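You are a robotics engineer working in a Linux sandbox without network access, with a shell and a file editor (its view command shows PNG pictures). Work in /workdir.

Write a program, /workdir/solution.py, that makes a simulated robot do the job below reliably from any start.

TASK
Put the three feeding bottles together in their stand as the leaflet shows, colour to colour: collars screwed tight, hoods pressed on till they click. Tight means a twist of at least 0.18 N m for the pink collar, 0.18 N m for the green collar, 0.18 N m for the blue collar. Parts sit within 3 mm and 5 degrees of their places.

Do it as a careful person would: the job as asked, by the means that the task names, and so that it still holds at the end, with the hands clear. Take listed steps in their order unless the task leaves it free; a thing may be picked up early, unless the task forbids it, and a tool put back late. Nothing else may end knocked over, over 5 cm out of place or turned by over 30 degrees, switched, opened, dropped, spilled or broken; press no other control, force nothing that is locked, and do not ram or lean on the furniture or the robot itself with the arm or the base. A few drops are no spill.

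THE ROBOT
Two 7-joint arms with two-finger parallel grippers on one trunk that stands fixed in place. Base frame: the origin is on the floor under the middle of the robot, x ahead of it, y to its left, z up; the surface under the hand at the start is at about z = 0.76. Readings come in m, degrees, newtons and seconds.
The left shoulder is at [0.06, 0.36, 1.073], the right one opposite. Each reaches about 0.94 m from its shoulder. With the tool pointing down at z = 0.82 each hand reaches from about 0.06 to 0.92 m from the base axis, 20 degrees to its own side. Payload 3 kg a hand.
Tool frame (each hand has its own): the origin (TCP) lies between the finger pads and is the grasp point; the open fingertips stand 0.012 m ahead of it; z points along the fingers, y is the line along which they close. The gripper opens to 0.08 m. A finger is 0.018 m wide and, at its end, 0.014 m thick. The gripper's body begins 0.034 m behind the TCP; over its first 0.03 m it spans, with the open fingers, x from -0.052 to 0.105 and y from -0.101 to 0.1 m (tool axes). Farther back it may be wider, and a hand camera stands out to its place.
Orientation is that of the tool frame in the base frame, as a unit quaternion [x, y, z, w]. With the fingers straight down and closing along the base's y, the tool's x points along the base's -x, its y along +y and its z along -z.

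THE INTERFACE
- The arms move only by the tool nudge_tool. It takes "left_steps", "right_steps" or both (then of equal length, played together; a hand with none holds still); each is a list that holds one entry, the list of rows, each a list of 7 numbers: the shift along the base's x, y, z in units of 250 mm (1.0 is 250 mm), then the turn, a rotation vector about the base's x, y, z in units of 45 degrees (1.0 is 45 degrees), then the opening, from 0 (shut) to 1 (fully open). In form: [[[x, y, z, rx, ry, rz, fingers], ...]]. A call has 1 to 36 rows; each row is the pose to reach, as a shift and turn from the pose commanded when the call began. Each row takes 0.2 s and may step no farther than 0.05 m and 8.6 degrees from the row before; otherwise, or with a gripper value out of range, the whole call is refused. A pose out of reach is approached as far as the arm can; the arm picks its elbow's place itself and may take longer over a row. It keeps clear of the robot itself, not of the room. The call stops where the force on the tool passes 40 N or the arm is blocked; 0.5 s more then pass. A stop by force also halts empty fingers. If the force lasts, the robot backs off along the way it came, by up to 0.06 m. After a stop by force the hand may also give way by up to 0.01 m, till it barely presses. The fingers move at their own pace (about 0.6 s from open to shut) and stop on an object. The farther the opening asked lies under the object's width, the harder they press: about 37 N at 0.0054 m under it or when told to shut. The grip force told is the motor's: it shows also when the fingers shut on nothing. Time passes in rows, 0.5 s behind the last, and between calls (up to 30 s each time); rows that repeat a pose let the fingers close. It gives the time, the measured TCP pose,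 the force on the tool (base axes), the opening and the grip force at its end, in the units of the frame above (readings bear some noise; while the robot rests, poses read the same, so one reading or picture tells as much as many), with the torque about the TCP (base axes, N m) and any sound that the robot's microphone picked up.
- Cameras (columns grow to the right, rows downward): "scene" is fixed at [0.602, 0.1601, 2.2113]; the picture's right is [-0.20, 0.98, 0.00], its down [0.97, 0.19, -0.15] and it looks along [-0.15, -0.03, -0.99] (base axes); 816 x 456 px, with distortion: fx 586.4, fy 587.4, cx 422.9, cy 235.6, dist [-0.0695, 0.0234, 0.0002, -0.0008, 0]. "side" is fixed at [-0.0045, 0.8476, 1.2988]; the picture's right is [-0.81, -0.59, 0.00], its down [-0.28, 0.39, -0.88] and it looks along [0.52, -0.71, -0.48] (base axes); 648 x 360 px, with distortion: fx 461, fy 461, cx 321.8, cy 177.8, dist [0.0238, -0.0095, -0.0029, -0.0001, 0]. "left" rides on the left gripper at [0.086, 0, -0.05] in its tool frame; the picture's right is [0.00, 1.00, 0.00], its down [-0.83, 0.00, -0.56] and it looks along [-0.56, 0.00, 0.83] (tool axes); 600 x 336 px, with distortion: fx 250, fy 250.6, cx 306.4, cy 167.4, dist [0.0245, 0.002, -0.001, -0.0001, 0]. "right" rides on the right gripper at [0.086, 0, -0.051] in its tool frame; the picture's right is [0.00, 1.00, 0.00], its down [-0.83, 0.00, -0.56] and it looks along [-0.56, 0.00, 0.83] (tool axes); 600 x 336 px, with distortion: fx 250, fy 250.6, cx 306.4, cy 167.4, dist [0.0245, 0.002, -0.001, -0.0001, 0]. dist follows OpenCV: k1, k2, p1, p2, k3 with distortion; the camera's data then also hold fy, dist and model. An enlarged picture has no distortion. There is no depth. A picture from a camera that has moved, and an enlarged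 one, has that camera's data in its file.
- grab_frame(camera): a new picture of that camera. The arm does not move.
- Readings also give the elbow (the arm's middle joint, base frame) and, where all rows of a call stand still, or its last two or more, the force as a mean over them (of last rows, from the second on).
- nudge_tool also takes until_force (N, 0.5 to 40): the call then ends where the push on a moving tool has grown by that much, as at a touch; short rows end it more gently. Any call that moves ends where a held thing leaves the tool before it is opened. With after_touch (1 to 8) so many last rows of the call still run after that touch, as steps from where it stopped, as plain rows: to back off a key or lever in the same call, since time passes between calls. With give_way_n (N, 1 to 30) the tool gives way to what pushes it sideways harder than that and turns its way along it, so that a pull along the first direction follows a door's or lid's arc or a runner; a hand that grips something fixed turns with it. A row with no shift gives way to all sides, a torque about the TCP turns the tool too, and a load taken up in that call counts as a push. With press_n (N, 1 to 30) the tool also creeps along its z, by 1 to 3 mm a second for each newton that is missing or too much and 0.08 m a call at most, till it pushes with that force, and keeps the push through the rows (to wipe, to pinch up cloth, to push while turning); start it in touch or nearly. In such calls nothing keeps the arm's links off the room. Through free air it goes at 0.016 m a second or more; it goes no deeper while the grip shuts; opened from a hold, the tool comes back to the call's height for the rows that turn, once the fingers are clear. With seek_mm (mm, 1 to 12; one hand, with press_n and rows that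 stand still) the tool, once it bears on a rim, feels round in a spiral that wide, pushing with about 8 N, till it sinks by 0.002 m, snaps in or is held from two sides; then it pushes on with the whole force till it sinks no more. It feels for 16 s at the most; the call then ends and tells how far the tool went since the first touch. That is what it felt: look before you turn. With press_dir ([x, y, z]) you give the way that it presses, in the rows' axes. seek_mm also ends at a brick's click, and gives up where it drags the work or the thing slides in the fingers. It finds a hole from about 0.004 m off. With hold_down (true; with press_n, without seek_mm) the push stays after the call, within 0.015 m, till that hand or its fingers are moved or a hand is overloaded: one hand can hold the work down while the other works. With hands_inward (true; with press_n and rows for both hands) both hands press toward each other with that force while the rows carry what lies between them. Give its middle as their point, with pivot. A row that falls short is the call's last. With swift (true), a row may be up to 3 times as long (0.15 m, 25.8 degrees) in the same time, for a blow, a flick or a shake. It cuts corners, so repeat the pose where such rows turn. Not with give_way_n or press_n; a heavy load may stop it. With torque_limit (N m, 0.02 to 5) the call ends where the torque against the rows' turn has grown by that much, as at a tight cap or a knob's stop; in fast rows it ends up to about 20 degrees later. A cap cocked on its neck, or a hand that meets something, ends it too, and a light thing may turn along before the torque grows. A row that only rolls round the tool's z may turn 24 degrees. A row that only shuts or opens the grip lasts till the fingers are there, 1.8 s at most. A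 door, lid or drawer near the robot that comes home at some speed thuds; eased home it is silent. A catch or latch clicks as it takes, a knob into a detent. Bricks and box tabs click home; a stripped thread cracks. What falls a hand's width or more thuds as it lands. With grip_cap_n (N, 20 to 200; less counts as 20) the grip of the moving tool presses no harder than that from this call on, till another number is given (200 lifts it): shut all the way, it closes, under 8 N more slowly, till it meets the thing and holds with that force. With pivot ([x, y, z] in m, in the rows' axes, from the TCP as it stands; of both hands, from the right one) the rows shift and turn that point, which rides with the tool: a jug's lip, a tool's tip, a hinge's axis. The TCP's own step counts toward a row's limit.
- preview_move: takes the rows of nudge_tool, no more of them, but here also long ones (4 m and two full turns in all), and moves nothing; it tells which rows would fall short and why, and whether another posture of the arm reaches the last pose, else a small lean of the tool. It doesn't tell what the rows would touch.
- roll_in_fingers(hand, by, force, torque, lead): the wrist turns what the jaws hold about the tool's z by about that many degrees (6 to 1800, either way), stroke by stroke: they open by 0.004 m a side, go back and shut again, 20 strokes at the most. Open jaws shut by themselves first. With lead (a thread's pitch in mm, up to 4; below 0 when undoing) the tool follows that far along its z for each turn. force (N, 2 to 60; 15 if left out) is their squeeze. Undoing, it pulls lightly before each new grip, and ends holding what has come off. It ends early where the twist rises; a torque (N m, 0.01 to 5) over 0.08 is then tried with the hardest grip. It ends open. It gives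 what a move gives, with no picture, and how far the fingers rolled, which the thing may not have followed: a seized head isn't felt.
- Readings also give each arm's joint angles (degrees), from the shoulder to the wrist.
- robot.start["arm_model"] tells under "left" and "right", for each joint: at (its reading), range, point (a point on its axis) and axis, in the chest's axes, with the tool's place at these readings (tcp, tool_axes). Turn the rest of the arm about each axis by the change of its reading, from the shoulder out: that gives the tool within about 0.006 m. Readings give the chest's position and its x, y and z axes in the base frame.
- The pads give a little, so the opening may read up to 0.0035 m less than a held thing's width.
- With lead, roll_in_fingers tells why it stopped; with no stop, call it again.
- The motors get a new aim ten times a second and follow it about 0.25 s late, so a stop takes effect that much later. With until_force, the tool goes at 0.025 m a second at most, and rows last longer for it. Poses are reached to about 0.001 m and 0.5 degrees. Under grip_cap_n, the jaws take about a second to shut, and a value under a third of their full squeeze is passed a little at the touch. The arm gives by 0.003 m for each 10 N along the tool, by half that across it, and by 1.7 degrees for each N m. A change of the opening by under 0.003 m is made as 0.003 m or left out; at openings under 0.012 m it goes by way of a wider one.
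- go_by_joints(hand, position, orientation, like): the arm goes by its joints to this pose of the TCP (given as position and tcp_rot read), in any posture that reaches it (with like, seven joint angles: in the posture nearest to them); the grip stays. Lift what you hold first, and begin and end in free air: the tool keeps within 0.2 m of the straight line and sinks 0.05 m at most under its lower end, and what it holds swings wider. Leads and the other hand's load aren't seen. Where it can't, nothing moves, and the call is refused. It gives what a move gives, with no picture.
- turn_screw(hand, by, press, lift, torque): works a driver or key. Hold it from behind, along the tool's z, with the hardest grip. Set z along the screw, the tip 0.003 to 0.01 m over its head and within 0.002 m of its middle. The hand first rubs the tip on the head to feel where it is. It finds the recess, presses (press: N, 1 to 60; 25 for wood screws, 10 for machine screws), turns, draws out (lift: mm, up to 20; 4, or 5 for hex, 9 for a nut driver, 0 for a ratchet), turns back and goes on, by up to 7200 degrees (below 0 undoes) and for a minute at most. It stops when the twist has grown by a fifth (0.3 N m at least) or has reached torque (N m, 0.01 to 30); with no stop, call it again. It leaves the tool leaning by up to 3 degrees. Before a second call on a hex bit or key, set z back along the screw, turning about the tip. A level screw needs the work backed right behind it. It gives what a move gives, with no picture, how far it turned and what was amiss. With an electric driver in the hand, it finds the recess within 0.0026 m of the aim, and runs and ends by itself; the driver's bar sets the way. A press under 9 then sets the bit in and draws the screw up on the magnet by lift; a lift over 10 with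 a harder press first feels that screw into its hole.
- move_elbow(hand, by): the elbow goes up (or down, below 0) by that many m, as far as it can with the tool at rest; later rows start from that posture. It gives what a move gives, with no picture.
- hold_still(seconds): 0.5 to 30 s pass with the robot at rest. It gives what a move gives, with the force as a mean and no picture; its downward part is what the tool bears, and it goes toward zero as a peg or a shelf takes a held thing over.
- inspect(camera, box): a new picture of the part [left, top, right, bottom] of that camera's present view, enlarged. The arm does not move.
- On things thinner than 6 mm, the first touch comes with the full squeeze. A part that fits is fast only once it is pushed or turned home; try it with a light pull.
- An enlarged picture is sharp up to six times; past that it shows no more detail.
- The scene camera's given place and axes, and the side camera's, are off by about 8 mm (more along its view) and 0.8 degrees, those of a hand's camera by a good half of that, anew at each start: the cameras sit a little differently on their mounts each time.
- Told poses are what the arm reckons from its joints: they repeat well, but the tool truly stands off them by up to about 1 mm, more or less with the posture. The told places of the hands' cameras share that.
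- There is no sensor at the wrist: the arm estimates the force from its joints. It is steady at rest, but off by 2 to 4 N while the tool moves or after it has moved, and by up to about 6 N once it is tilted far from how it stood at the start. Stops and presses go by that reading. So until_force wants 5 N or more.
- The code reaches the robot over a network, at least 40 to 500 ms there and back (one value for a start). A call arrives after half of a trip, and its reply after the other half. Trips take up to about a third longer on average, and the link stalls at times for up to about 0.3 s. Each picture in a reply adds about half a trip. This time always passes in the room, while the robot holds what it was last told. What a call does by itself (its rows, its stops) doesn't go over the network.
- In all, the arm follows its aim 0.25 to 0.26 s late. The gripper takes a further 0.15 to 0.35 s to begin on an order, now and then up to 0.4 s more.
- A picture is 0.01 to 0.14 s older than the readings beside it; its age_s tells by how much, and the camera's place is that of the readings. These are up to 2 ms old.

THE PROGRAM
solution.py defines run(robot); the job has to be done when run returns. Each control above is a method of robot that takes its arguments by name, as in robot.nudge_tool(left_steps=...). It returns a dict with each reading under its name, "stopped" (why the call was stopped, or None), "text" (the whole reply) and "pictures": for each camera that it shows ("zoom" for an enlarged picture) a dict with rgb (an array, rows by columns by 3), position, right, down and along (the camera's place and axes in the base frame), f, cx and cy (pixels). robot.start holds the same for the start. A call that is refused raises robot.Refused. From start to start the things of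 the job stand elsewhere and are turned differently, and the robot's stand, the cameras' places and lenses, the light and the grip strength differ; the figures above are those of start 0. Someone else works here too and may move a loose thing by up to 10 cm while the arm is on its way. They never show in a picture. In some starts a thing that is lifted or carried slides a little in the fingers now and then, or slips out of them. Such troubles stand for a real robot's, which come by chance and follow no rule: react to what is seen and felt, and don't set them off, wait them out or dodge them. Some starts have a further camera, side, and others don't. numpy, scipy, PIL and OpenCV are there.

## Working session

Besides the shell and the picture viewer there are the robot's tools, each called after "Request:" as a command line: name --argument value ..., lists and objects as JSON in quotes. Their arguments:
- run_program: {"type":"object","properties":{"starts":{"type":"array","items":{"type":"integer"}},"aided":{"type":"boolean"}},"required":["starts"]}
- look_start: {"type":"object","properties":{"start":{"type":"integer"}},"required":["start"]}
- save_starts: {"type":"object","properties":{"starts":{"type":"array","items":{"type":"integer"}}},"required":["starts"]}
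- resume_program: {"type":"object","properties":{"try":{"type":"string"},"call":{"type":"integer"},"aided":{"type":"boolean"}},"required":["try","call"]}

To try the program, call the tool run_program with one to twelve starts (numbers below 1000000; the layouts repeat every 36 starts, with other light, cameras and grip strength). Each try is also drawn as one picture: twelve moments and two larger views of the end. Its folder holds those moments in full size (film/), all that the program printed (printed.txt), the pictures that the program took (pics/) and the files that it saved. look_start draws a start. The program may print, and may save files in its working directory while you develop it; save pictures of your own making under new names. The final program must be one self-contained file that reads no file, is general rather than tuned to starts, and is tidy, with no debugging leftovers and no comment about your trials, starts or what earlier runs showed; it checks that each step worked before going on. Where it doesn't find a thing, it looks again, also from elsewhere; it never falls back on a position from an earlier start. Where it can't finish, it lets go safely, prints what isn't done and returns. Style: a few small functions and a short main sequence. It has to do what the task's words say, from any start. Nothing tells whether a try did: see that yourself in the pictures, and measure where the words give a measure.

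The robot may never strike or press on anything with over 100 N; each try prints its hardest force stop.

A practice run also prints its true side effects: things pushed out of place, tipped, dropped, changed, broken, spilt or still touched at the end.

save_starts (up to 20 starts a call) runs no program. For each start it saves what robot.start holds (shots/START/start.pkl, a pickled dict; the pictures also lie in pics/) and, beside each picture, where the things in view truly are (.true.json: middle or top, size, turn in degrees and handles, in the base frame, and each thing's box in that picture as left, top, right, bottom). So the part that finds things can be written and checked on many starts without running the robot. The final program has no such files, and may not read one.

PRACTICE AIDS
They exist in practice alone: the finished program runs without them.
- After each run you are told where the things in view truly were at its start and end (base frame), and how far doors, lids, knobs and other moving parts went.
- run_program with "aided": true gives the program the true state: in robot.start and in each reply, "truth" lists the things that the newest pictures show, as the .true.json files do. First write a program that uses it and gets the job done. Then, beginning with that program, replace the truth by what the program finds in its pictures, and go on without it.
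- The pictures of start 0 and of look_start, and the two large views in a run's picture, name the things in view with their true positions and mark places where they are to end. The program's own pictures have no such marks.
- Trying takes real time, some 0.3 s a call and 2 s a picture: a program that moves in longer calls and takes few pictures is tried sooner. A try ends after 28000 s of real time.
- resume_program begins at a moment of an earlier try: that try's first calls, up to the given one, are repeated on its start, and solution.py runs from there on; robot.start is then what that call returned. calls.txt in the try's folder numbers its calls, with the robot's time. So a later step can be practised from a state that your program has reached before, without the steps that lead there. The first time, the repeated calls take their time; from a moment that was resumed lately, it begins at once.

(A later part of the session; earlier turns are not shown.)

```bash
cd /workdir && cat src/h_bench.py src/i_plan.py
```

```text
KINDS = ("bottle", "tube", "teat", "collar", "hood")
RESTS = {"bottle": (0, 90), "tube": (81,), "teat": (0, 114), "collar": (0, 180), "hood": (0, 93, 180)}
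LOOKOUTS = {"left": [(0.37, 0.5), (0.52, 0.2)], "right": [(0.38, -0.31), (0.36, -0.02), (0.52, -0.2)]}
FURTHER_LOOKOUTS = {"left": [(0.6, 0.45), (0.33, 0.25)], "right": [(0.6, 0.0), (0.62, -0.22)]}


def suits(part, kind, colour):
    return part.kind == kind and (part.colour == colour or part.colour not in COLOURS)


def landmark_of(stack):
    """What shows best where the top of a stack is."""
    top = stack[-1]
    if top.kind == "collar":
        return Thing("nipple", "amber", np.append(top.place[:2], TABLE + HANDLING["teat"].seat), np.eye(3))
    return replace(top, kind="flange") if top.kind == "tube" else top


class Bench:
    """The arms and all that is known of the table. stacks holds, for each colour, the ring and the parts put on it."""

    def __init__(self, robot):
        readings = dict(robot.start)
        self.arms = [Arm(robot, side, readings) for side in LOOKOUTS]
        for arm in self.arms:
            arm.home = self.lookout(arm, LOOKOUTS[arm.side][0])
            self.other(arm).keep_off = balls(arm, arm.home.posture[None])
        self.table, self.fixtures, self.loose, self.stacks = None, [], [], {}
        self.doubted, self.busy = np.zeros(GRID.shape[:2], bool), None

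    def stage(self, colour):
        """How many steps are done for a bottle."""
        return sum(1 + part.worked for part in self.stacks.get(colour, [])[1:])

    def rings(self):
        return [stack[0] for stack in self.stacks.values()]

    def things(self):
        plate = [replace(ring, kind="stand", colour="white") for ring in self.rings()[1:2]]
        return self.fixtures + self.loose + plate + [thing for stack in self.stacks.values() for thing in stack]

    def stacked(self):
        return [piece for stack in self.stacks.values() for part in stack[1:] for piece in part.pieces()]

    def room(self, *without):
        return Room([thing for thing in self.things() if thing not in without], self.table)

    def park(self, arm):
        if np.linalg.norm(arm.pose()[0] - arm.home.place) > 0.01:
            travel(arm, self.other(arm), self.room(), arm.home)

    def other(self, arm):
        return self.arms[arm is self.arms[0]]

    def go(self, arm, goal):
        """Takes an arm to a pose in free air, once the other arm is out of the way."""
        self.park(self.other(arm))
        travel(arm, self.other(arm), self.room(), goal)

    def lookout(self, arm, spot):
        place, frame = np.append(spot, 1.17), pointing(0, -10)
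        return Pose(place, frame, arm.chain.inverse(place[None], frame[None])[0][0])

    def overview(self, spots):
        """Pictures of the whole table, by arm."""
        views = {}
        for arm in self.arms:
            for spot in spots[arm.side][::-1]:
                self.go(arm, self.lookout(arm, spot))
                views.setdefault(arm, []).append(arm.look())
        return views

    def note_stand(self, rings):
        """Takes note of where the rings are; what stands in them has moved with them."""
        moved = {ring.colour: [ring] for ring in rings}
        for colour, (ring, *parts) in self.stacks.items():
            moved[colour] += [replace(part, place=part.place + moved[colour][0].place - ring.place) for part in parts]
        self.stacks = moved

    def note_furniture(self, views):
        self.note_stand(find_stand(views))
        self.table, self.fixtures = find_table(views), []
        for kind, yaws in (("leaflet", range(-30, 31, 3)), ("rack", range(0, 180, 6))):
            allowed = self.open_table() & (GRID[..., 0] < self.table[1][0] - 0.06)
            self.fixtures += find(views, resting(kind, "white", [0], yaws), allowed, height=TABLE + 0.01)[:1]

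    def open_table(self):
        """Map of the table top where neither the stand nor the leaflet is."""
        taken = sum(footprint(thing, GRID.shape[:2], CORNER) for thing in self.things() if thing.kind in ("stand", "leaflet"))
        return ((GRID > self.table[0]) & (GRID < self.table[1])).all(2) & (taken == 0)

    def calibrate(self, arm, views):
        """Finds how the arm's camera sits on its mount, from looks at the rings from several sides."""
        middle, close = self.rings()[1].place, []
        facing = np.degrees(np.arctan2(*(middle - arm.chain.points[0])[1::-1]))
        for side, height in ((-1, 0.22), (0, 0.1), (1, 0.22)):
            aims = np.array(list(itertools.product((75, 60, 45, 30), (0.02, 0.06, 0.1), (0, 0.03, 0.06))))
            places = [middle - back * heading(facing + side * yaw) + (height + rise) * UP for yaw, back, rise in aims]
            frames = [pointing(facing + side * yaw, -8) for yaw in aims[:, 0]]
            for pose in ranked(arm, self.room(), places, frames, 0.08, aims @ [-0.03, 10, 15], 0.05)[:1]:
                self.go(arm, pose)
                close.append(arm.look(*self.rings()))
        rings = fit(self.rings(), views + close, reach=0.016, mount=arm.mount)
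        self.note_stand(fit(rings, views + close, reach=0.004, mount=arm.mount))

    def missing(self):
        """How many parts of each kind and colour are not accounted for."""
        whole = Counter((kind, {"tube": "purple", "teat": "amber"}.get(kind, colour)) for kind in KINDS for colour in COLOURS)
        return whole - Counter((part.kind, part.colour) for part in self.things() + [arm.load for arm in self.arms if arm.load])

    def note_parts(self, views):
        """Finds the parts on the table, however they lie."""
        allowed, found, self.loose = self.open_table(), [], []
        views = [view.hiding(self.stacked()) for view in views]
        for (kind, colour), count in self.missing().items():
            fits = []
            for lean in RESTS[kind]:
                if sum(part.match > 0.85 for part in fits) < count:
                    attitudes = resting(kind, colour, [lean], range(0, 360, 10) if lean % 180 else [0])
                    fits += find(views, attitudes, allowed, FLOATS if lean % 180 else SLIDES)
            found += fits
        for part in sorted(found, key=lambda part: -part.match):
            apart = all(np.linalg.norm((part.middle() - other.middle())[:2]) > 0.025 for other in self.loose if other.colour == part.colour)
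            if (part.kind, part.colour) in self.missing() and part.match > 0.4 and apart:
                self.loose.append(part)

    def note_perched(self, views):
        """Finds parts that have fallen on a stack; one that has fallen right into its place counts as put on."""
        for stack, (kind, colour) in itertools.product(self.stacks.values(), self.missing()):
            if KINDS.index(kind) == len(stack) - 1 and (kind, colour) in self.missing():
                home = Thing(kind, colour, np.append(stack[0].place[:2], TABLE + HANDLING[kind].seat), np.eye(3))
                part, = fit([replace(home, kind="flange" if kind == "tube" else kind, place=home.place + 0.005 * UP)], views, FLOATS, 0.015)
                off = np.abs(part.middle() - replace(home, kind=part.kind).middle())
                sits = (off < (0.007, 0.007, 0.02)).all() and part.lean() < 20 if kind == "collar" else (off < 0.003).all() and part.lean() < 8
                if part.match > 0.65 and sits and kind != "hood" and suits(part, part.kind, stack[0].colour):
                    home.place[2] += off[2] * (kind == "collar")
                    stack.append(home)
                elif part.match > 0.5:
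                    self.loose.append(replace(part, kind=kind))

    def survey(self):
        views = self.overview(LOOKOUTS)
        self.note_furniture(sum(views.values(), []))
        for arm in self.arms[::-1]:
            if not arm.mount.any():
                self.calibrate(arm, views[arm])
        views = sum(views.values(), [])
        self.note_furniture(views)
        for stack in self.stacks.values():
            while stack[1:] and fit([landmark_of(stack)], views)[0].match < 0.2:
                stack.pop()
        self.note_parts(views)
        if self.missing():
            views += sum(self.overview(FURTHER_LOOKOUTS).values(), [])
            self.note_parts(views)
            self.note_perched(views)

    def confirm(self, arm):
        """A wide look from where the arm is, to see that no part lies near it where none is known; a spot is doubted only once."""
        view = arm.look()
        rest = view.hiding([piece for thing in self.things() for piece in thing.pieces()])
        near = cv2.erode(np.uint8(self.open_table()), np.ones((11, 11))) * (np.linalg.norm(GRID - arm.pose()[0][:2], axis=2) < 0.22)
        strange = near * sum(overhead([rest], colour, TABLE) for colour in (*COLOURS, "purple", "amber"))
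        strange = (cv2.blur(np.float32(strange), (5, 5)) > 0.3) & ~self.doubted
        if strange.any():
            self.doubted |= cv2.dilate(np.uint8(strange), np.ones((9, 9))) > 0
            raise Trouble("something on the table has moved")
        return view
@dataclass(frozen=True)
class Handling:
    """How a kind of part is gripped and where it belongs (m and N)."""
    tips: float  # the lowest height on the part to which the fingers may reach
    opening: float  # of the jaws before and after the grip
    width: float  # that the jaws read when they hold it
    squeeze: float
    seat: float  # height of its foot over the table when it is in place
    clear: float  # how far over that it is free of what it goes into
    drop: float = 0.0  # how far over its place it is let go


HANDLING = {"bottle": Handling(0.1, 0.062, 0.039, 30, 0.01, 0.022),
            "tube": Handling(0.0885, 0.054, 0.0375, 20, 0.025, 0.1, 0.013),
            "teat": Handling(0.01, 0.046, 0.021, 20, 0.122, 0.005),
            "collar": Handling(0.0125, 0.064, 0.0455, 200, 0.1135, 0.053),
            "hood": Handling(0.013, 0.07, 0.0525, 200, 0.125, 0.041)}
LEANS = (0, 15, -15, 30, -30, 40, -40, 50, -50, 60, -60, 70, -70)
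YAWS = range(0, 360, 15)
SEAT = TABLE + HANDLING["collar"].seat
PITCH = 0.003
GRIP = 0.0255
TWIST_STROKE = 30
TIGHT = 0.35


def slant_cost(frames):
    """Cost of leaning the hand, forward or (far more) sideways."""
    return 2 * np.arccos(np.clip(-frames[:, 2, 2], -1, 1)) ** 2 + 15 * frames[:, 2, 1] ** 2


def grips(arm, room, part, leans, steep=0.7):
    """For each lean of the hand against the part's axis, the best pose that grips the part."""
    how, aims = HANDLING[part.kind], np.array(list(itertools.product(YAWS, leans)))
    frames = part.frame @ np.array([pointing(*aim) for aim in aims])
    aims, frames = aims[-frames[:, 2, 2] > steep], frames[-frames[:, 2, 2] > steep]
    if not len(aims):
        return {}
    heights = how.tips + 0.008 * np.cos(np.radians(aims[:, 1:])) + 0.009 * np.abs(np.sin(np.radians(aims[:, 1:])))
    poses = ranked(arm, room, part.at(heights) - 0.004 * frames[:, :, 2], frames, how.opening, slant_cost(frames), max(0.06, how.clear + 0.015))
    return {aims[pose.number, 1]: pose for pose in poses[::-1]}


def stem_grips(arm, room, tube):
    """Poses that grip a lying tube by its stem; jaws that stand askew turn it as they shut."""
    azimuth, poses = np.degrees(np.arctan2(*tube.frame[1::-1, 2])), []
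    for skew, opening in ((0, 0.026), (30, 0.036), (55, 0.054)):
        aims = np.array(list(itertools.product({skew, -skew, 180 + skew, 180 - skew}, (0, 20, -20, 35, -35), (0.058, 0.045, 0.032, 0.02), (0.005, 0.009))))
        frames = np.array([pointing(azimuth + yaw, tilt) for yaw, tilt in aims[:, :2]])
        costs = slant_cost(frames) + skew / 15 + 30 * (0.058 - aims[:, 2]) + 400 * (aims[:, 3] - 0.005)
        poses += ranked(arm, room, tube.at(aims[:, 2:3]) - aims[:, 3:] * frames[:, :, 2], frames, opening, costs, 0.06)[:1]
    return poses


def destination(bench, part, colour):
    """The part as it is to stand on a stack."""
    return replace(part, place=np.append(bench.stacks[colour][-1].middle()[:2], TABLE + HANDLING[part.kind].seat), frame=np.eye(3))


def any_ways(bench, part, room):
    """Ways (cost, arm, grip) to take a part at all, the best first."""
    ways = [(pose.cost, arm, pose) for arm in bench.arms for pose in grips(arm, room, part, LEANS).values()]
    if part.kind == "tube":
        ways += [(pose.cost, arm, pose) for arm in bench.arms for pose in stem_grips(arm, room, part)]
    return sorted(ways, key=lambda way: way[0])


def direct_ways(bench, part, colour):
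    """Ways (cost, arm, grip) to take a part such that the same hand can put it on a stack, the best first."""
    goal, ways = destination(bench, part, colour), []
    goal.place = goal.place + HANDLING[part.kind].drop * UP
    here, there = bench.room(part), bench.room(part, *bench.stacks[colour])
    for arm in bench.arms:
        picks = grips(arm, here, part, LEANS)
        seats = grips(arm, there, goal, list(picks), 0.3) if picks else {}
        ways += [(picks[lean].cost + seat.cost, arm, picks[lean]) for lean, seat in seats.items()]
    return sorted(ways, key=lambda way: way[0])


def foreseen(bench, kind):
    """The bench as it will be when the parts of a kind are put on."""
    later = copy.copy(bench)
    later.loose = [part for part in bench.loose if KINDS.index(part.kind) >= KINDS.index(kind)]
    later.stacks = {colour: stack + [destination(bench, replace(stack[0], kind=k), colour) for k in KINDS[len(stack) - 1:KINDS.index(kind) + 1]]
                    for colour, stack in bench.stacks.items()}
    return later


def standing_poses(bench, arm, colour):
    """Poses in which the arm's load stands in its place on a stack, the best first."""
    how, level = HANDLING[arm.load.kind], pointing(0)
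    frames = np.array([turn(np.radians(yaw) * UP) @ aligning(level @ arm.load.frame[:, 2], UP) @ level for yaw in YAWS])
    places = destination(bench, arm.load, colour).place + how.drop * UP - frames @ arm.load.place
    return ranked(arm, bench.room(*bench.stacks[colour]), places, frames, how.opening, slant_cost(frames), how.clear + 0.015)


def open_spots(bench, radius, keep_off):
    """Places on the table with room round them and so far from the stand's middle, those within easy reach of both arms first."""
    free = np.uint8(bench.open_table() & (np.linalg.norm(GRID - bench.rings()[1].place[:2], axis=2) > keep_off))
    free = cv2.erode(free, np.ones((11, 11))) * (sum(footprint(thing, free.shape, CORNER) for thing in bench.things()) == 0)
    room = cv2.distanceTransform(np.uint8(free), cv2.DIST_L2, 5) * CELL
    scores = (room > radius + 0.008) * (1 + np.minimum(room, radius + 0.04) - 0.15 * np.linalg.norm(GRID - [0.42, 0.1], axis=2))
    while scores.max() > 0:
        row, column = np.unravel_index(scores.argmax(), scores.shape)
        yield GRID[row, column]
        cv2.circle(scores, (int(column), int(row)), 12, 0, -1)


def resting_pose(bench, arm):
    """A pose that lays the arm's load down where it will be easy to take."""
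    held, frame, options = arm.held(), arm.pose()[1], []
    if held.lean() < 30:
        frame = aligning(held.frame[:, 2], UP) @ frame
    frames = np.array([turn(np.radians(yaw) * UP) @ frame for yaw in range(0, 360, 45)])
    opening = min(0.08, arm.width() + 0.018)
    outline, fingers = np.vstack(arm.load.pieces()) @ frame.T, np.vstack(hand_shape(opening)) @ frame.T
    middle, z = frames @ arm.load.middle(), TABLE + max(0.001 - outline[:, 2].min(), 0.006 - fingers[:, 2].min())
    radius = np.linalg.norm((outline - frame @ arm.load.middle())[:, :2], axis=1).max()
    later, colour = foreseen(bench, held.kind), held.colour if held.colour in COLOURS else bench.rings()[1].colour
    for spot in itertools.islice(open_spots(bench, radius, 0.13 if held.kind == "hood" else 0), 8):
        poses = ranked(arm, bench.room(), np.c_[spot - middle[:, :2], np.full(8, z)], frames, opening, rise=0.06)
        for pose in poses[:6 if held.lean() > 30 else 1]:
            ways = direct_ways(later, arm.load.placed(pose.place, pose.frame), colour)
            options.append((0.3 * pose.cost + (ways[0][0] if ways else 20), pose))
        if options and min(cost for cost, _ in options) < (3.3 if held.lean() > 30 else 0.7):
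            break
    if not options:
        raise Trouble(f"there is no room to put the {held} down")
    return min(options, key=lambda option: option[0])[1]


def screw_stroke(bench, colour):
    """The arm, first pose and angle of the best stroke for turning a collar."""
    room, collar, options = bench.room(*bench.stacks[colour]), bench.stacks[colour][-1], []
    for arm in bench.arms:
        for pose in grips(arm, room, replace(collar, frame=np.eye(3)), [0]).values():
            postures = np.tile(pose.posture, (20, 1))
            postures[:, 6] = (arm.chain.low[6] + arm.chain.high[6]) / 2 + arm.inward * np.radians(np.arange(-142.5, 150, 15))
            frames, margins = arm.chain.forward(postures)[3], room.margin(arm, postures, pose.opening)
            for first, count in itertools.product(range(16), (4, 6, 8, 11)):
                if first + count < 20 and margins[first:first + count + 1].min() > 0.003:
                    cost = pose.cost - count / 4 - 100 * min(0.012, margins[first:first + count + 1].min()) + abs(first + count / 2 - 9.5) / 20
                    yaw = np.degrees(np.arctan2(-frames[first, 1, 0], -frames[first, 0, 0]))
                    options.append((cost, arm, replace(pose, frame=pointing(yaw), posture=postures[first]), 15 * count))
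    if not options:
        raise Trouble(f"no hand can turn the {collar}")
    return min(options, key=lambda option: option[0])[1:]


def side_holds(bench, room, helper, colour):
    """Poses in which a hand, slanting in clear of the neighbours, holds a bottle by its body."""
    middle, bottle = bench.rings()[1], bench.stacks[colour][1]
    row, end = middle.frame[:, 0], (bench.stacks[colour][0].place - middle.place) @ middle.frame[:, 0] / 0.086
    yaws = np.degrees(np.arctan2(row[1], row[0])) + np.array(YAWS)
    aims = [(yaw, tilt) for yaw in yaws for tilt in (50, 55) if abs(heading(yaw) @ row) < 0.1 or end * heading(yaw) @ row < -0.1]
    places = [bottle.at(0.0665 + 0.0016 * (tilt - 50)) - 0.012 * heading(yaw) for yaw, tilt in aims]
    frames = [pointing(*aim) for aim in aims]
    return [pose for swivel in (0, -0.5, -0.8, -1.1) for pose in ranked(helper, room, places, frames, 0.072, rise=0.12, swivel=swivel)]


def tightening_way(bench, colour, *without):
    """The best way (cost, helper, hold, arm, grip) for one hand to hold a bottle while the other twists its collar."""
    room, ways = bench.room(*without, *(part for stack in bench.stacks.values() for part in stack[1:])), []
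    places, frames = [bench.stacks[colour][-1].at(GRIP)] * len(YAWS), [bench.rings()[1].frame @ pointing(yaw) for yaw in YAWS]
    for helper, arm in itertools.permutations(bench.arms):
        holds = side_holds(bench, room, helper, colour)
        for grip in ranked(arm, room, places, frames, HANDLING["collar"].opening, rise=0.1):
            if not arm.chain.low[6] + 0.1 < grip.posture[6] + arm.inward * np.radians(TWIST_STROKE) < arm.chain.high[6] - 0.1:
                continue
            low, high = balls(arm, np.array([grip.posture, drawn_back(arm, grip).posture]))[:, None]
            for hold in holds:
                facing = np.degrees(np.angle(complex(*grip.frame[:2, 0]) / complex(*hold.frame[:2, 2]))) - TWIST_STROKE / 2
                if abs(facing) < 31:
                    others = balls(helper, hold.posture[None])
                    gap = min(apart(low[:, :6], others)[0], apart(low, others[:, :6])[0], apart(high, others)[0] + 0.01)
                    ways += [(hold.cost + grip.cost + abs(facing) / 50 + 0.02 / gap, helper, hold, arm, grip)] if gap > 0.003 else []
    room = bench.room(*without)
    for cost, helper, hold, arm, grip in sorted(ways, key=lambda way: way[0])[:25]:
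        moves = (helper, hold, helper.keep_off), (arm, grip, balls(helper, hold.posture[None]))
        if all(route(hand, room, others, hand.home, drawn_back(hand, pose))[1] <= 0 for hand, pose, others in moves):
            return cost, helper, hold, arm, grip
    return (np.inf,)
```

```bash
cd /workdir && cat src/j_skills.py src/k_screw.py src/m_main.py
```

```text
def pick(bench, arm, part, grip):
    """Takes a loose part, following it by eye on the way down."""
    bench.go(arm, shifted(arm, grip, 0.2 * UP))
    wide = bench.confirm(arm)
    arm.jaws(grip.opening)
    arm.glide(grip.place + 0.055 * UP, grip.frame)
    lies = part.lean() > 30 or part.place[2] > TABLE + 0.004
    seen, = fit([part], [wide, arm.look(part)], FLOATS if lies else SLIDES)
    if seen.match < 0.35:
        raise Trouble(f"the {part} is not seen where it was")
    spin = seen.frame @ part.frame.T
    place, frame = spin @ (grip.place - part.place) + seen.place, turn(Rotation.from_matrix(spin).as_rotvec() * UP) @ grip.frame
    arm.glide(place + 0.04 * UP, frame)
    if arm.glide(place, frame, pace=0.005, until_force=10)["stopped"]:
        raise Trouble(f"the fingers met something at the {part}")
    arm.jaws(0, grip_cap_n=HANDLING[part.kind].squeeze)
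    if arm.width() < 0.004:
        raise Trouble(f"the fingers missed the {part}")
    arm.hold(seen)
    bench.loose.remove(part)
    rise(arm, 0.2)


def let_go(arm, opening):
    """Opens the jaws and gives the load as it was let go."""
    part, arm.load = arm.held(), None
    arm.jaws(opening)
    return part


def lay_down(bench, arm):
    """Puts the load on an open spot of the table."""
    arm.check_load(arm.look(arm.held()))
    pose = resting_pose(bench, arm)
    bench.go(arm, shifted(arm, pose, 0.2 * UP))
    bench.confirm(arm)
    arm.glide(pose.place + 0.02 * UP, pose.frame)
    arm.touch(pose.place)
    part = let_go(arm, pose.opening)
    rise(arm, 0.06)
    bench.loose += fit([part], [arm.look(part)], FLOATS if part.lean() > 30 else SLIDES, 0.015)
    rise(arm, 0.14)


def empty_hands(bench):
    for arm in bench.arms:
        if arm.load:
            lay_down(bench, arm)


def take_anyhow(bench, part):
    """Takes a part by whatever grip there is room for; a neighbour that hems it in is set aside first."""
    empty_hands(bench)
    ways = any_ways(bench, part, bench.room(part))
    if not ways or ways[0][0] > 6:
        for neighbour in sorted(bench.loose, key=lambda other: np.linalg.norm(other.middle() - part.middle()))[1:5]:
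            freed, moves = any_ways(bench, part, bench.room(part, neighbour)), any_ways(bench, neighbour, bench.room(neighbour))
            if freed and moves and (not ways or max(freed[0][0], moves[0][0]) < ways[0][0] - 2):
                pick(bench, moves[0][1], neighbour, moves[0][2])
                lay_down(bench, moves[0][1])
                ways = any_ways(bench, part, bench.room(part))
                break
    if not ways:
        raise Trouble(f"no hand can get at the {part}")
    pick(bench, ways[0][1], part, ways[0][2])
    return ways[0][1]


def make_room(bench):
    """Sets aside the parts that bottles in the stand would hem in."""
    for part in list(bench.loose):
        if part.kind != "bottle" and part in bench.loose:
            later = any_ways(bench, part, foreseen(bench, part.kind).room(part))
            if not later or later[0][0] > 3.5:
                bottles = [other for other in bench.loose if other.kind == "bottle"]
                early = any_ways(bench, part, bench.room(part, *bottles))
                if early and (not later or early[0][0] < later[0][0] - 1.5):
                    lay_down(bench, take_anyhow(bench, part))


def fetch(bench, kind, colour):
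    """Gets a part into a hand such that it can go on a stack, and gives that arm."""
    for _ in range(4):
        arm = next((arm for arm in bench.arms if arm.load), None)
        if not arm:
            parts = [part for part in bench.loose if suits(part, kind, colour)]
            if not parts:
                raise Trouble(f"no {kind} for the {colour} bottle is to be seen")
            ways = [(*way, part) for part in parts for way in direct_ways(bench, part, colour)[:1] if way[0] < 5]
            if ways:
                _, arm, grip, part = min(ways, key=lambda way: way[0])
                pick(bench, arm, part, grip)
            else:
                arm = take_anyhow(bench, min(parts, key=lambda part: min((way[0] for way in any_ways(bench, part, bench.room(part))), default=99)))
        well_held = suits(arm.load, kind, colour) and arm.width() > 0.6 * HANDLING[kind].width
        if well_held and any(pose.cost < 6 for pose in standing_poses(bench, arm, colour)):
            return arm
        lay_down(bench, arm)
    raise Trouble(f"the {kind} cannot be held as the {colour} bottle needs it")


def note_top(bench, colour, view):
    """Sees exactly where the top of a stack is, if the view shows it."""
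    stack = bench.stacks[colour]
    if len(stack) == 1:
        rings = fit(bench.rings(), [view.hiding(bench.stacked())], reach=0.005)
        if rings[0].match > 0.4:
            bench.note_stand(rings)
        return
    landmark = landmark_of(stack)
    seen, = fit([landmark], [view], reach=0.005)
    if seen.match > 0.4:
        stack[-1] = replace(stack[-1], place=stack[-1].place + seen.place - landmark.place)


def line_up(bench, arm, colour):
    """Brings the load, upright, just over a stack, and gives the place of the tool at which it will be home."""
    how, poses = HANDLING[arm.load.kind], standing_poses(bench, arm, colour)
    if not poses:
        raise Trouble(f"the {arm.load} cannot be brought to the {colour} bottle")
    bench.go(arm, shifted(arm, poses[0], (how.clear + 0.07) * UP))
    view = bench.confirm(arm)
    for rounds in range(4):
        if not arm.check_load(view):
            break
        frame = aligning(arm.held().frame[:, 2], UP) @ arm.pose()[1]
        place = destination(bench, arm.load, colour).place - frame @ arm.load.place
        if rounds and np.linalg.norm((place - arm.pose()[0])[:2]) < 0.004:
            arm.glide(place + (how.clear + 0.008) * UP, frame)
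            return place
        arm.glide(place + (how.clear + 0.025) * UP, frame)
        view = arm.look(arm.held(), *(bench.rings() if arm.load.kind == "bottle" else [landmark_of(bench.stacks[colour])]))
        note_top(bench, colour, view)
    raise Trouble(f"the {arm.load} does not stay put in the fingers")


def lower(arm, home):
    """Lowers the load till it is in its place, or for a collar on its thread."""
    kind = arm.load.kind
    if kind == "tube":
        if arm.touch(home + HANDLING[kind].drop * UP) and arm.pose()[0][2] > home[2] + 0.025:
            raise Trouble("the tube does not go into the neck")
        return
    enough = home[2] + {"bottle": 0.008, "teat": 0.003, "collar": 0.0095, "hood": 0.0045}[kind]
    arm.touch(home - 0.003 * UP)
    if arm.pose()[0][2] > enough and kind == "collar":
        for angle in (-20, 20):
            arm.press(12, angle)
    if arm.pose()[0][2] > enough and kind != "teat":
        arm.press(10, seek_mm=5)
    if arm.pose()[0][2] > enough or arm.width() < 0.004:
        raise Trouble(f"the {arm.load} does not go home")
    for force in (24, 30):
        if kind == "hood" and not arm.clicked:
            arm.press(force, rows=10, torque_limit=2)
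    if kind == "hood" and not arm.clicked:
        raise Trouble(f"the {arm.load} did not click")


def verify(bench, arm, colour):
    """Looks at the part last put on a stack."""
    stack = bench.stacks[colour]
    landmark = landmark_of(stack)
    top = np.append(landmark.place[:2], np.vstack(landmark.pieces())[:, 2].max())
    aims = np.array(list(itertools.product(YAWS, (0, 0.04, 0.08))))
    places = [top + 0.08 * UP - back * heading(yaw) for yaw, back in aims]
    for pose in ranked(arm, bench.room(), places, [pointing(yaw) for yaw in aims[:, 0]], arm.opening, 10 * aims[:, 1])[:1]:
        bench.go(arm, pose)
    seen, = fit([landmark], [arm.look(landmark)])
    shift = seen.place - landmark.place
    stack[-1] = replace(stack[-1], place=stack[-1].place + shift)
    if seen.match < 0.4 or np.linalg.norm(shift) > 0.005:
        raise Trouble(f"the {stack.pop()} does not sit right on the {colour} bottle")


def add(kind, bench, colour):
    """Puts the next part on a stack."""
    arm = fetch(bench, kind, colour)
    lower(arm, line_up(bench, arm, colour))
    part = let_go(arm, HANDLING[kind].opening)
    goal = destination(bench, part, colour)
    if kind == "collar":
        goal.place = np.append(bench.stacks[colour][0].place[:2], part.place[2])
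    bench.stacks[colour].append(goal)
    rise(arm, 0.08)
    if kind != "collar":
        verify(bench, arm, colour)
def take_collar(arm, collar, frame):
    """Shuts the jaws on the collar's upper step; their width tells if it stands higher or lower than was thought."""
    for _ in range(7):
        arm.glide(collar.at(GRIP), frame)
        arm.jaws(0, grip_cap_n=HANDLING["collar"].squeeze)
        if 0.043 < arm.width() < 0.0495:
            return
        collar.place[2] = max(SEAT, collar.place[2] + np.interp(arm.width(), (0.03, 0.043, 0.0495), (-0.004, -0.001, 0.0015)))
        arm.jaws(HANDLING["collar"].opening)
    raise Trouble(f"the fingers get no hold on the {collar}")


def release_collar(arm, turn_back):
    arm.jaws(HANDLING["collar"].opening)
    arm.nudge(0.002 * UP, turn_back * UP, rows=1 + int(turn_back / 22))


def run_down(bench, colour):
    """Runs a collar down its thread with one hand, pushing so that the bottle does not turn along."""
    empty_hands(bench)
    arm, start, angle = screw_stroke(bench, colour)
    collar, spare = bench.stacks[colour][-1], 0
    bench.go(arm, shifted(arm, start, 0.08 * UP))
    bench.confirm(arm)
    arm.jaws(start.opening)
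    arm.glide(collar.at(GRIP + 0.004), start.frame)
    for _ in range(2000 // angle):
        take_collar(arm, collar, start.frame)
        arm.press(20, -angle, rows=angle // 15, torque_limit=1.0)
        place, frame = arm.pose()
        swept = np.degrees(Rotation.from_matrix(frame @ start.frame.T).magnitude())
        spare = spare + swept if collar.place[2] < SEAT + 0.001 else 0
        collar.place[2] = max(SEAT, min(collar.place[2] - PITCH * swept / 360, place[2] - GRIP + 0.0032))
        release_collar(arm, swept if spare < 300 else 0)
        if spare >= 300:
            collar.worked = 1
            return rise(arm, 0.08)
    raise Trouble(f"the {collar} does not screw down")


def clear_lane(bench, colour):
    """Sets aside a part that lies where a hand has to go to hold a bottle, and gives the best way to tighten its collar."""
    cost, *way = tightening_way(bench, colour)
    for part in sorted(bench.loose, key=lambda part: np.linalg.norm(part.place - bench.stacks[colour][0].place))[:2]:
        if cost > 3 and tightening_way(bench, colour, part)[0] < cost - 1:
            lay_down(bench, take_anyhow(bench, part))
            cost, *way = tightening_way(bench, colour)
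    if not way:
        raise Trouble(f"no hand can hold the {colour} bottle")
    return way


def hold_bottle(bench, helper, hold, bottle):
    """Comes down beside a bottle, goes in and grips its body."""
    bench.go(helper, drawn_back(helper, hold))
    bench.confirm(helper)
    helper.jaws(hold.opening)
    helper.glide(hold.place - 0.03 * hold.frame[:, 2], hold.frame)
    if helper.glide(hold.place, hold.frame, pace=0.005, until_force=12)["stopped"]:
        raise Trouble(f"the hand met something at the {bottle}")
    helper.jaws(0, grip_cap_n=200)
    if helper.width() < 0.045:
        raise Trouble(f"the fingers get no hold on the {bottle}")


def twist(arm, helper):
    """Turns the gripped collar till it resists, lets it go, and gives the twist that both arms felt (N m)."""
    arm.press(25, rows=4, torque_limit=2)
    if not arm.press(25, -TWIST_STROKE, rows=TWIST_STROKE // 2, torque_limit=0.45)["stopped"]:
        release_collar(arm, TWIST_STROKE)
        return 0.0
    arm.press(25, rows=4, torque_limit=2)
    arm.press(25, -3.5, torque_limit=2)
    loaded = arm.read("wrist_torque")[2] - helper.read("wrist_torque")[2]
    release_collar(arm, 0)
    return (loaded - arm.read("wrist_torque")[2] + helper.read("wrist_torque")[2]) / 2


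def tighten(bench, colour):
    """Twists a collar tight while the other hand holds the bottle."""
    empty_hands(bench)
    helper, hold, arm, grip = clear_lane(bench, colour)
    collar = bench.stacks[colour][-1]
    hold_bottle(bench, helper, hold, bench.stacks[colour][1])
    travel(arm, helper, bench.room(), drawn_back(arm, grip))
    arm.jaws(grip.opening)
    arm.glide(collar.at(GRIP + 0.03), grip.frame)
    for _ in range(25):
        take_collar(arm, collar, grip.frame)
        felt = twist(arm, helper)
        if felt > TIGHT:
            break
    withdraw(bench)
    if felt <= TIGHT or collar.place[2] > SEAT + 0.0025:
        raise Trouble(f"the {collar} does not get tight on its seat")
    collar.worked = 2
    print(f"The {collar} is tight at {felt:.2f} N m.")


def withdraw(bench):
    """Takes the hands, the upper one first, out of the work and to their homes; they let go of all but a load."""
    for arm in sorted(bench.arms, key=lambda arm: -arm.pose()[0][2]):
        if arm.opening == 0 and not arm.load:
            arm.jaws(arm.width() + 0.018)
        place, frame = arm.pose()
        if place[2] < 1.0 + 0.05 * bool(arm.load):
            arm.glide(place + 0.03 * (UP if arm.load else -frame[:, 2]))
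            rise(arm, 0.1)
        bench.park(arm)
STEPS = {"place in its ring": partial(add, "bottle"), "vent tube": partial(add, "tube"), "teat": partial(add, "teat"),
         "collar": partial(add, "collar"), "screwed-down collar": run_down, "tight collar": tighten, "hood": partial(add, "hood")}


def recover(bench):
    """Takes the hands out of the work, looks at the table anew and puts down a load that is no longer held well."""
    withdraw(bench)
    bench.survey()
    for arm in bench.arms:
        if arm.load and not arm.check_load(arm.look(arm.held())):
            lay_down(bench, arm)


def work(bench, troubles):
    """Does the leaflet's steps in their order, each for all three bottles, going by what is seen to be done."""
    if not bench.busy and troubles[None] < 4:
        make_room(bench)
    while todo := [job for job in zip(map(bench.stage, COLOURS), COLOURS) if job[0] < len(STEPS) and troubles[job] < 6]:
        bench.busy = stage, colour = min(todo)
        list(STEPS.values())[stage](bench, colour)


def run(robot):
    bench, troubles = Bench(robot), Counter()
    for _ in range(30):
        try:
            recover(bench)
            work(bench, troubles)
            empty_hands(bench)
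            withdraw(bench)
            break
        except Trouble as trouble:
            print(f"Trouble: {trouble}.")
            troubles[bench.busy] += 1
            for arm in bench.arms:
                arm.whim = 0.5 * (troubles[bench.busy] - 1)
    for colour in COLOURS:
        for name in list(STEPS)[bench.stage(colour):][:1]:
            print(f"Not done: the {colour} bottle lacks its {name} and all that comes after.")
```

```bash
cd /workdir; cat mk.sh build.sh fk.sh; cat dev_log.py dev_resume.py dev_stop.py
```

```text
#!/bin/sh
# mk.sh [RUN CALL]: dev build; with RUN CALL resumes there and runs dev_stop.py
./build.sh lib.py
if [ -n "$1" ]; then (cat lib.py dev_log.py; python3 resume.py $1 $2; cat dev_resume.py dev_stop.py) > solution.py; else cat lib.py dev_log.py > solution.py; fi
python3 -c "import solution"
#!/bin/sh
# concatenates src/*.py into $1
python3 - "$1" <<'PY'
import glob,sys
open(sys.argv[1],'w').write('\n\n\n'.join(open(f).read().strip('\n') for f in sorted(glob.glob('/workdir/src/*.py')))+'\n')
PY
#!/bin/sh
# fk.sh layouts... (T=1 for tightening only)
export OMP_NUM_THREADS=1 OPENBLAS_NUM_THREADS=1
printf '%s\n' "$@" | xargs -P2 -n3 python3 fake.py 2>&1 | sed "s/'work', //; s/, 'travel'//; s/'//g"


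import pickle, time, traceback, sys
LOG, TRACE, STATE = [], [], {}
def _plain(x):
    if isinstance(x, Thing): return dict(vars(x))
    return x
def _state(b):
    return dict(table=b.table, fixtures=[_plain(t) for t in b.fixtures], loose=[_plain(t) for t in b.loose], stacks={c: [_plain(t) for t in s] for c, s in b.stacks.items()},
                mounts=[a.mount.copy() for a in b.arms], woods=[a.wood for a in b.arms], loads=[_plain(a.load) for a in b.arms], sights=[_plain(a.sight) for a in b.arms], openings=[a.opening for a in b.arms])
def say(*a):
    b = STATE["bench"]; TRACE.append("%4d %6.1f " % (STATE.get("calls", 0), b.arms[0].readings["clock"]) + " ".join(str(np.round(x, 4).tolist()) if isinstance(x, (np.ndarray, float)) else str(x) for x in a))
_init = Bench.__init__
def init(self, robot):
    _init(self, robot); STATE["bench"] = self
Bench.__init__ = init
_look = Arm.look
def look(self, *things):
    v = _look(self, *things); STATE["calls"] = STATE.get("calls", 0) + 1
    LOG.append(dict(side=self.side, pose=self.pose(), q=self.posture(), width=self.width(), load=_plain(self.load), state=_state(STATE["bench"]), call=STATE["calls"],
                    things=[_plain(t) for t in things], who=sys._getframe(1).f_code.co_name, truth=STATE.pop("truth", None)))
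    say("look", len(LOG) - 1, self.side, LOG[-1]["who"]); return v
Arm.look = look
_order = Arm.order
def order(self, control, **kw):
    try:
        return _order(self, control, **kw)
    finally:
        r = self.readings; STATE["calls"] = STATE.get("calls", 0) + 1
        STATE.setdefault("states", {})[STATE["calls"]] = pickle.dumps(_state(STATE["bench"]))
        f = sys._getframe(1)
        while f.f_code.co_name in ("nudge", "glide", "swing", "travel"): f = f.f_back
        say(" ", self.side[0], f.f_code.co_name, {k: v for k, v in kw.items() if k in ("press_n", "seek_mm", "torque_limit")} or "", self.read("position"), "F", self.read("contact_force"), "Tz", float(self.read("wrist_torque")[2]), float(STATE["bench"].other(self).read("wrist_torque")[2]) if "press_n" in kw else "", "w", self.width(),
            (r["stopped"] or "")[:90], *[l[:150] for l in r["text"].split("\n") if "heard" in l or "seek" in l or "short" in l], "q", self.read("joint angles").round().astype(int).tolist())
Arm.order = order
_fit = fit
def fit(things, views, freedom=SLIDES, reach=0.008, mount=None):
    out = _fit(things, views, freedom, reach, mount); who = sys._getframe(1).f_code.co_name
    if who not in ("find", "find_stand"):
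        say("   fit", who, things[0], "moved", ((out[0].middle() - things[0].middle()) * 1000).round(1), "turned %.1f" % np.degrees(np.arccos(np.clip(out[0].frame[:, 2] @ things[0].frame[:, 2], -1, 1))), "match %.2f" % out[0].match, out[0].middle())
    return out
def _traced(fn):
    def inner(*a, **k):
        say("==", fn.__name__, *[str(x) if not isinstance(x, (Pose, Arm)) else ("cost %.1f open %.3f" % (x.cost, x.opening) if isinstance(x, Pose) else x.side) for x in a if isinstance(x, (str, Thing, Arm, Pose))])
        try: return fn(*a, **k)
        except Trouble as t:
            if not getattr(t, "told", 0): say("!!", t); t.told = 1
            raise
    inner.__name__ = fn.__name__
    return inner
for _n in ("pick", "lay_down", "add", "run_down", "recover", "make_room", "line_up", "lower", "verify", "tighten", "hold_bottle"): globals()[_n] = _traced(globals()[_n])
STEPS = {n: partial(add, *f.args) if isinstance(f, partial) else globals()[f.__name__] for n, f in STEPS.items()}
def restore(b, s):
    T = lambda d: d and Thing(**{k: np.array(v) if isinstance(v, list) else v for k, v in d.items()})
    b.table = tuple(np.array(x) for x in s["table"]); b.fixtures = [T(d) for d in s["fixtures"]]; b.loose = [T(d) for d in s["loose"]]; b.stacks = {c: [T(d) for d in v] for c, v in s["stacks"].items()}
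    for a, m, w, l, o in zip(b.arms, s["mounts"], s["woods"], s["loads"], s["openings"]): a.mount, a.wood, a.load, a.opening = np.array(m), np.float32(w), T(l), o
    for a, l in zip(b.arms, s['sights']): a.sight = T(l)
_run = run
def run(robot):
    t0 = time.time()
    try:
        globals().get("dev_run", _run)(robot)
    except Exception:
        print(traceback.format_exc()[-400:])
    finally:
        b = STATE["bench"]
        pickle.dump(dict(log=LOG, things=[_plain(t) for t in b.things()], table=b.table, mounts=[a.mount for a in b.arms], states=STATE.get("states")), open("log.pkl", "wb"))
        open("trace.txt", "w").write("\n".join(TRACE) + "\n")
        print("real", round(time.time() - t0), "sim", b.arms[0].readings["clock"])
def resumed(robot):
    robot.start.setdefault("pictures", {})
    for side in ("left", "right"):
        robot.start["pictures"][side] = robot.grab_frame(camera=side)["pictures"][side]
    STATE["calls"] += 2
    bench = Bench(robot); restore(bench, SAVED)
    return bench
def dev_run(robot):
    bench = resumed(robot)
    arm, helper = bench.arms
    y0 = arm.pose()[1]
    def rel(tag):
        t = {x["name"]: x for x in robot.grab_frame(camera="right")["truth"]}
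        c, b = t["blue collar"], t["blue feeding bottle"]
        key = [k for k in c if "turn" in k or "yaw" in k][0]
        print(tag, "hand %.1f rel %.1f bottle %.1f Tz %.2f %.2f Fz %.0f" % (Rotation.from_matrix(arm.pose()[1] @ y0.T).as_rotvec(degrees=True)[2], c[key] - b[key], b[key], arm.read("wrist_torque")[2], helper.read("wrist_torque")[2], arm.read("contact_force")[2]))
    rel("start")
    for force, steps in ((15, (-2, -2, -2)), (25, (0, -2, -2, 4, 4, 4, 4, 4, 4, -4, -4, -4, -4, -4, -4))):
        for a in steps:
            arm.press(force, a, rows=4); rel("P%d %+d" % (force, a))
    release_collar(arm); rel("free")
```

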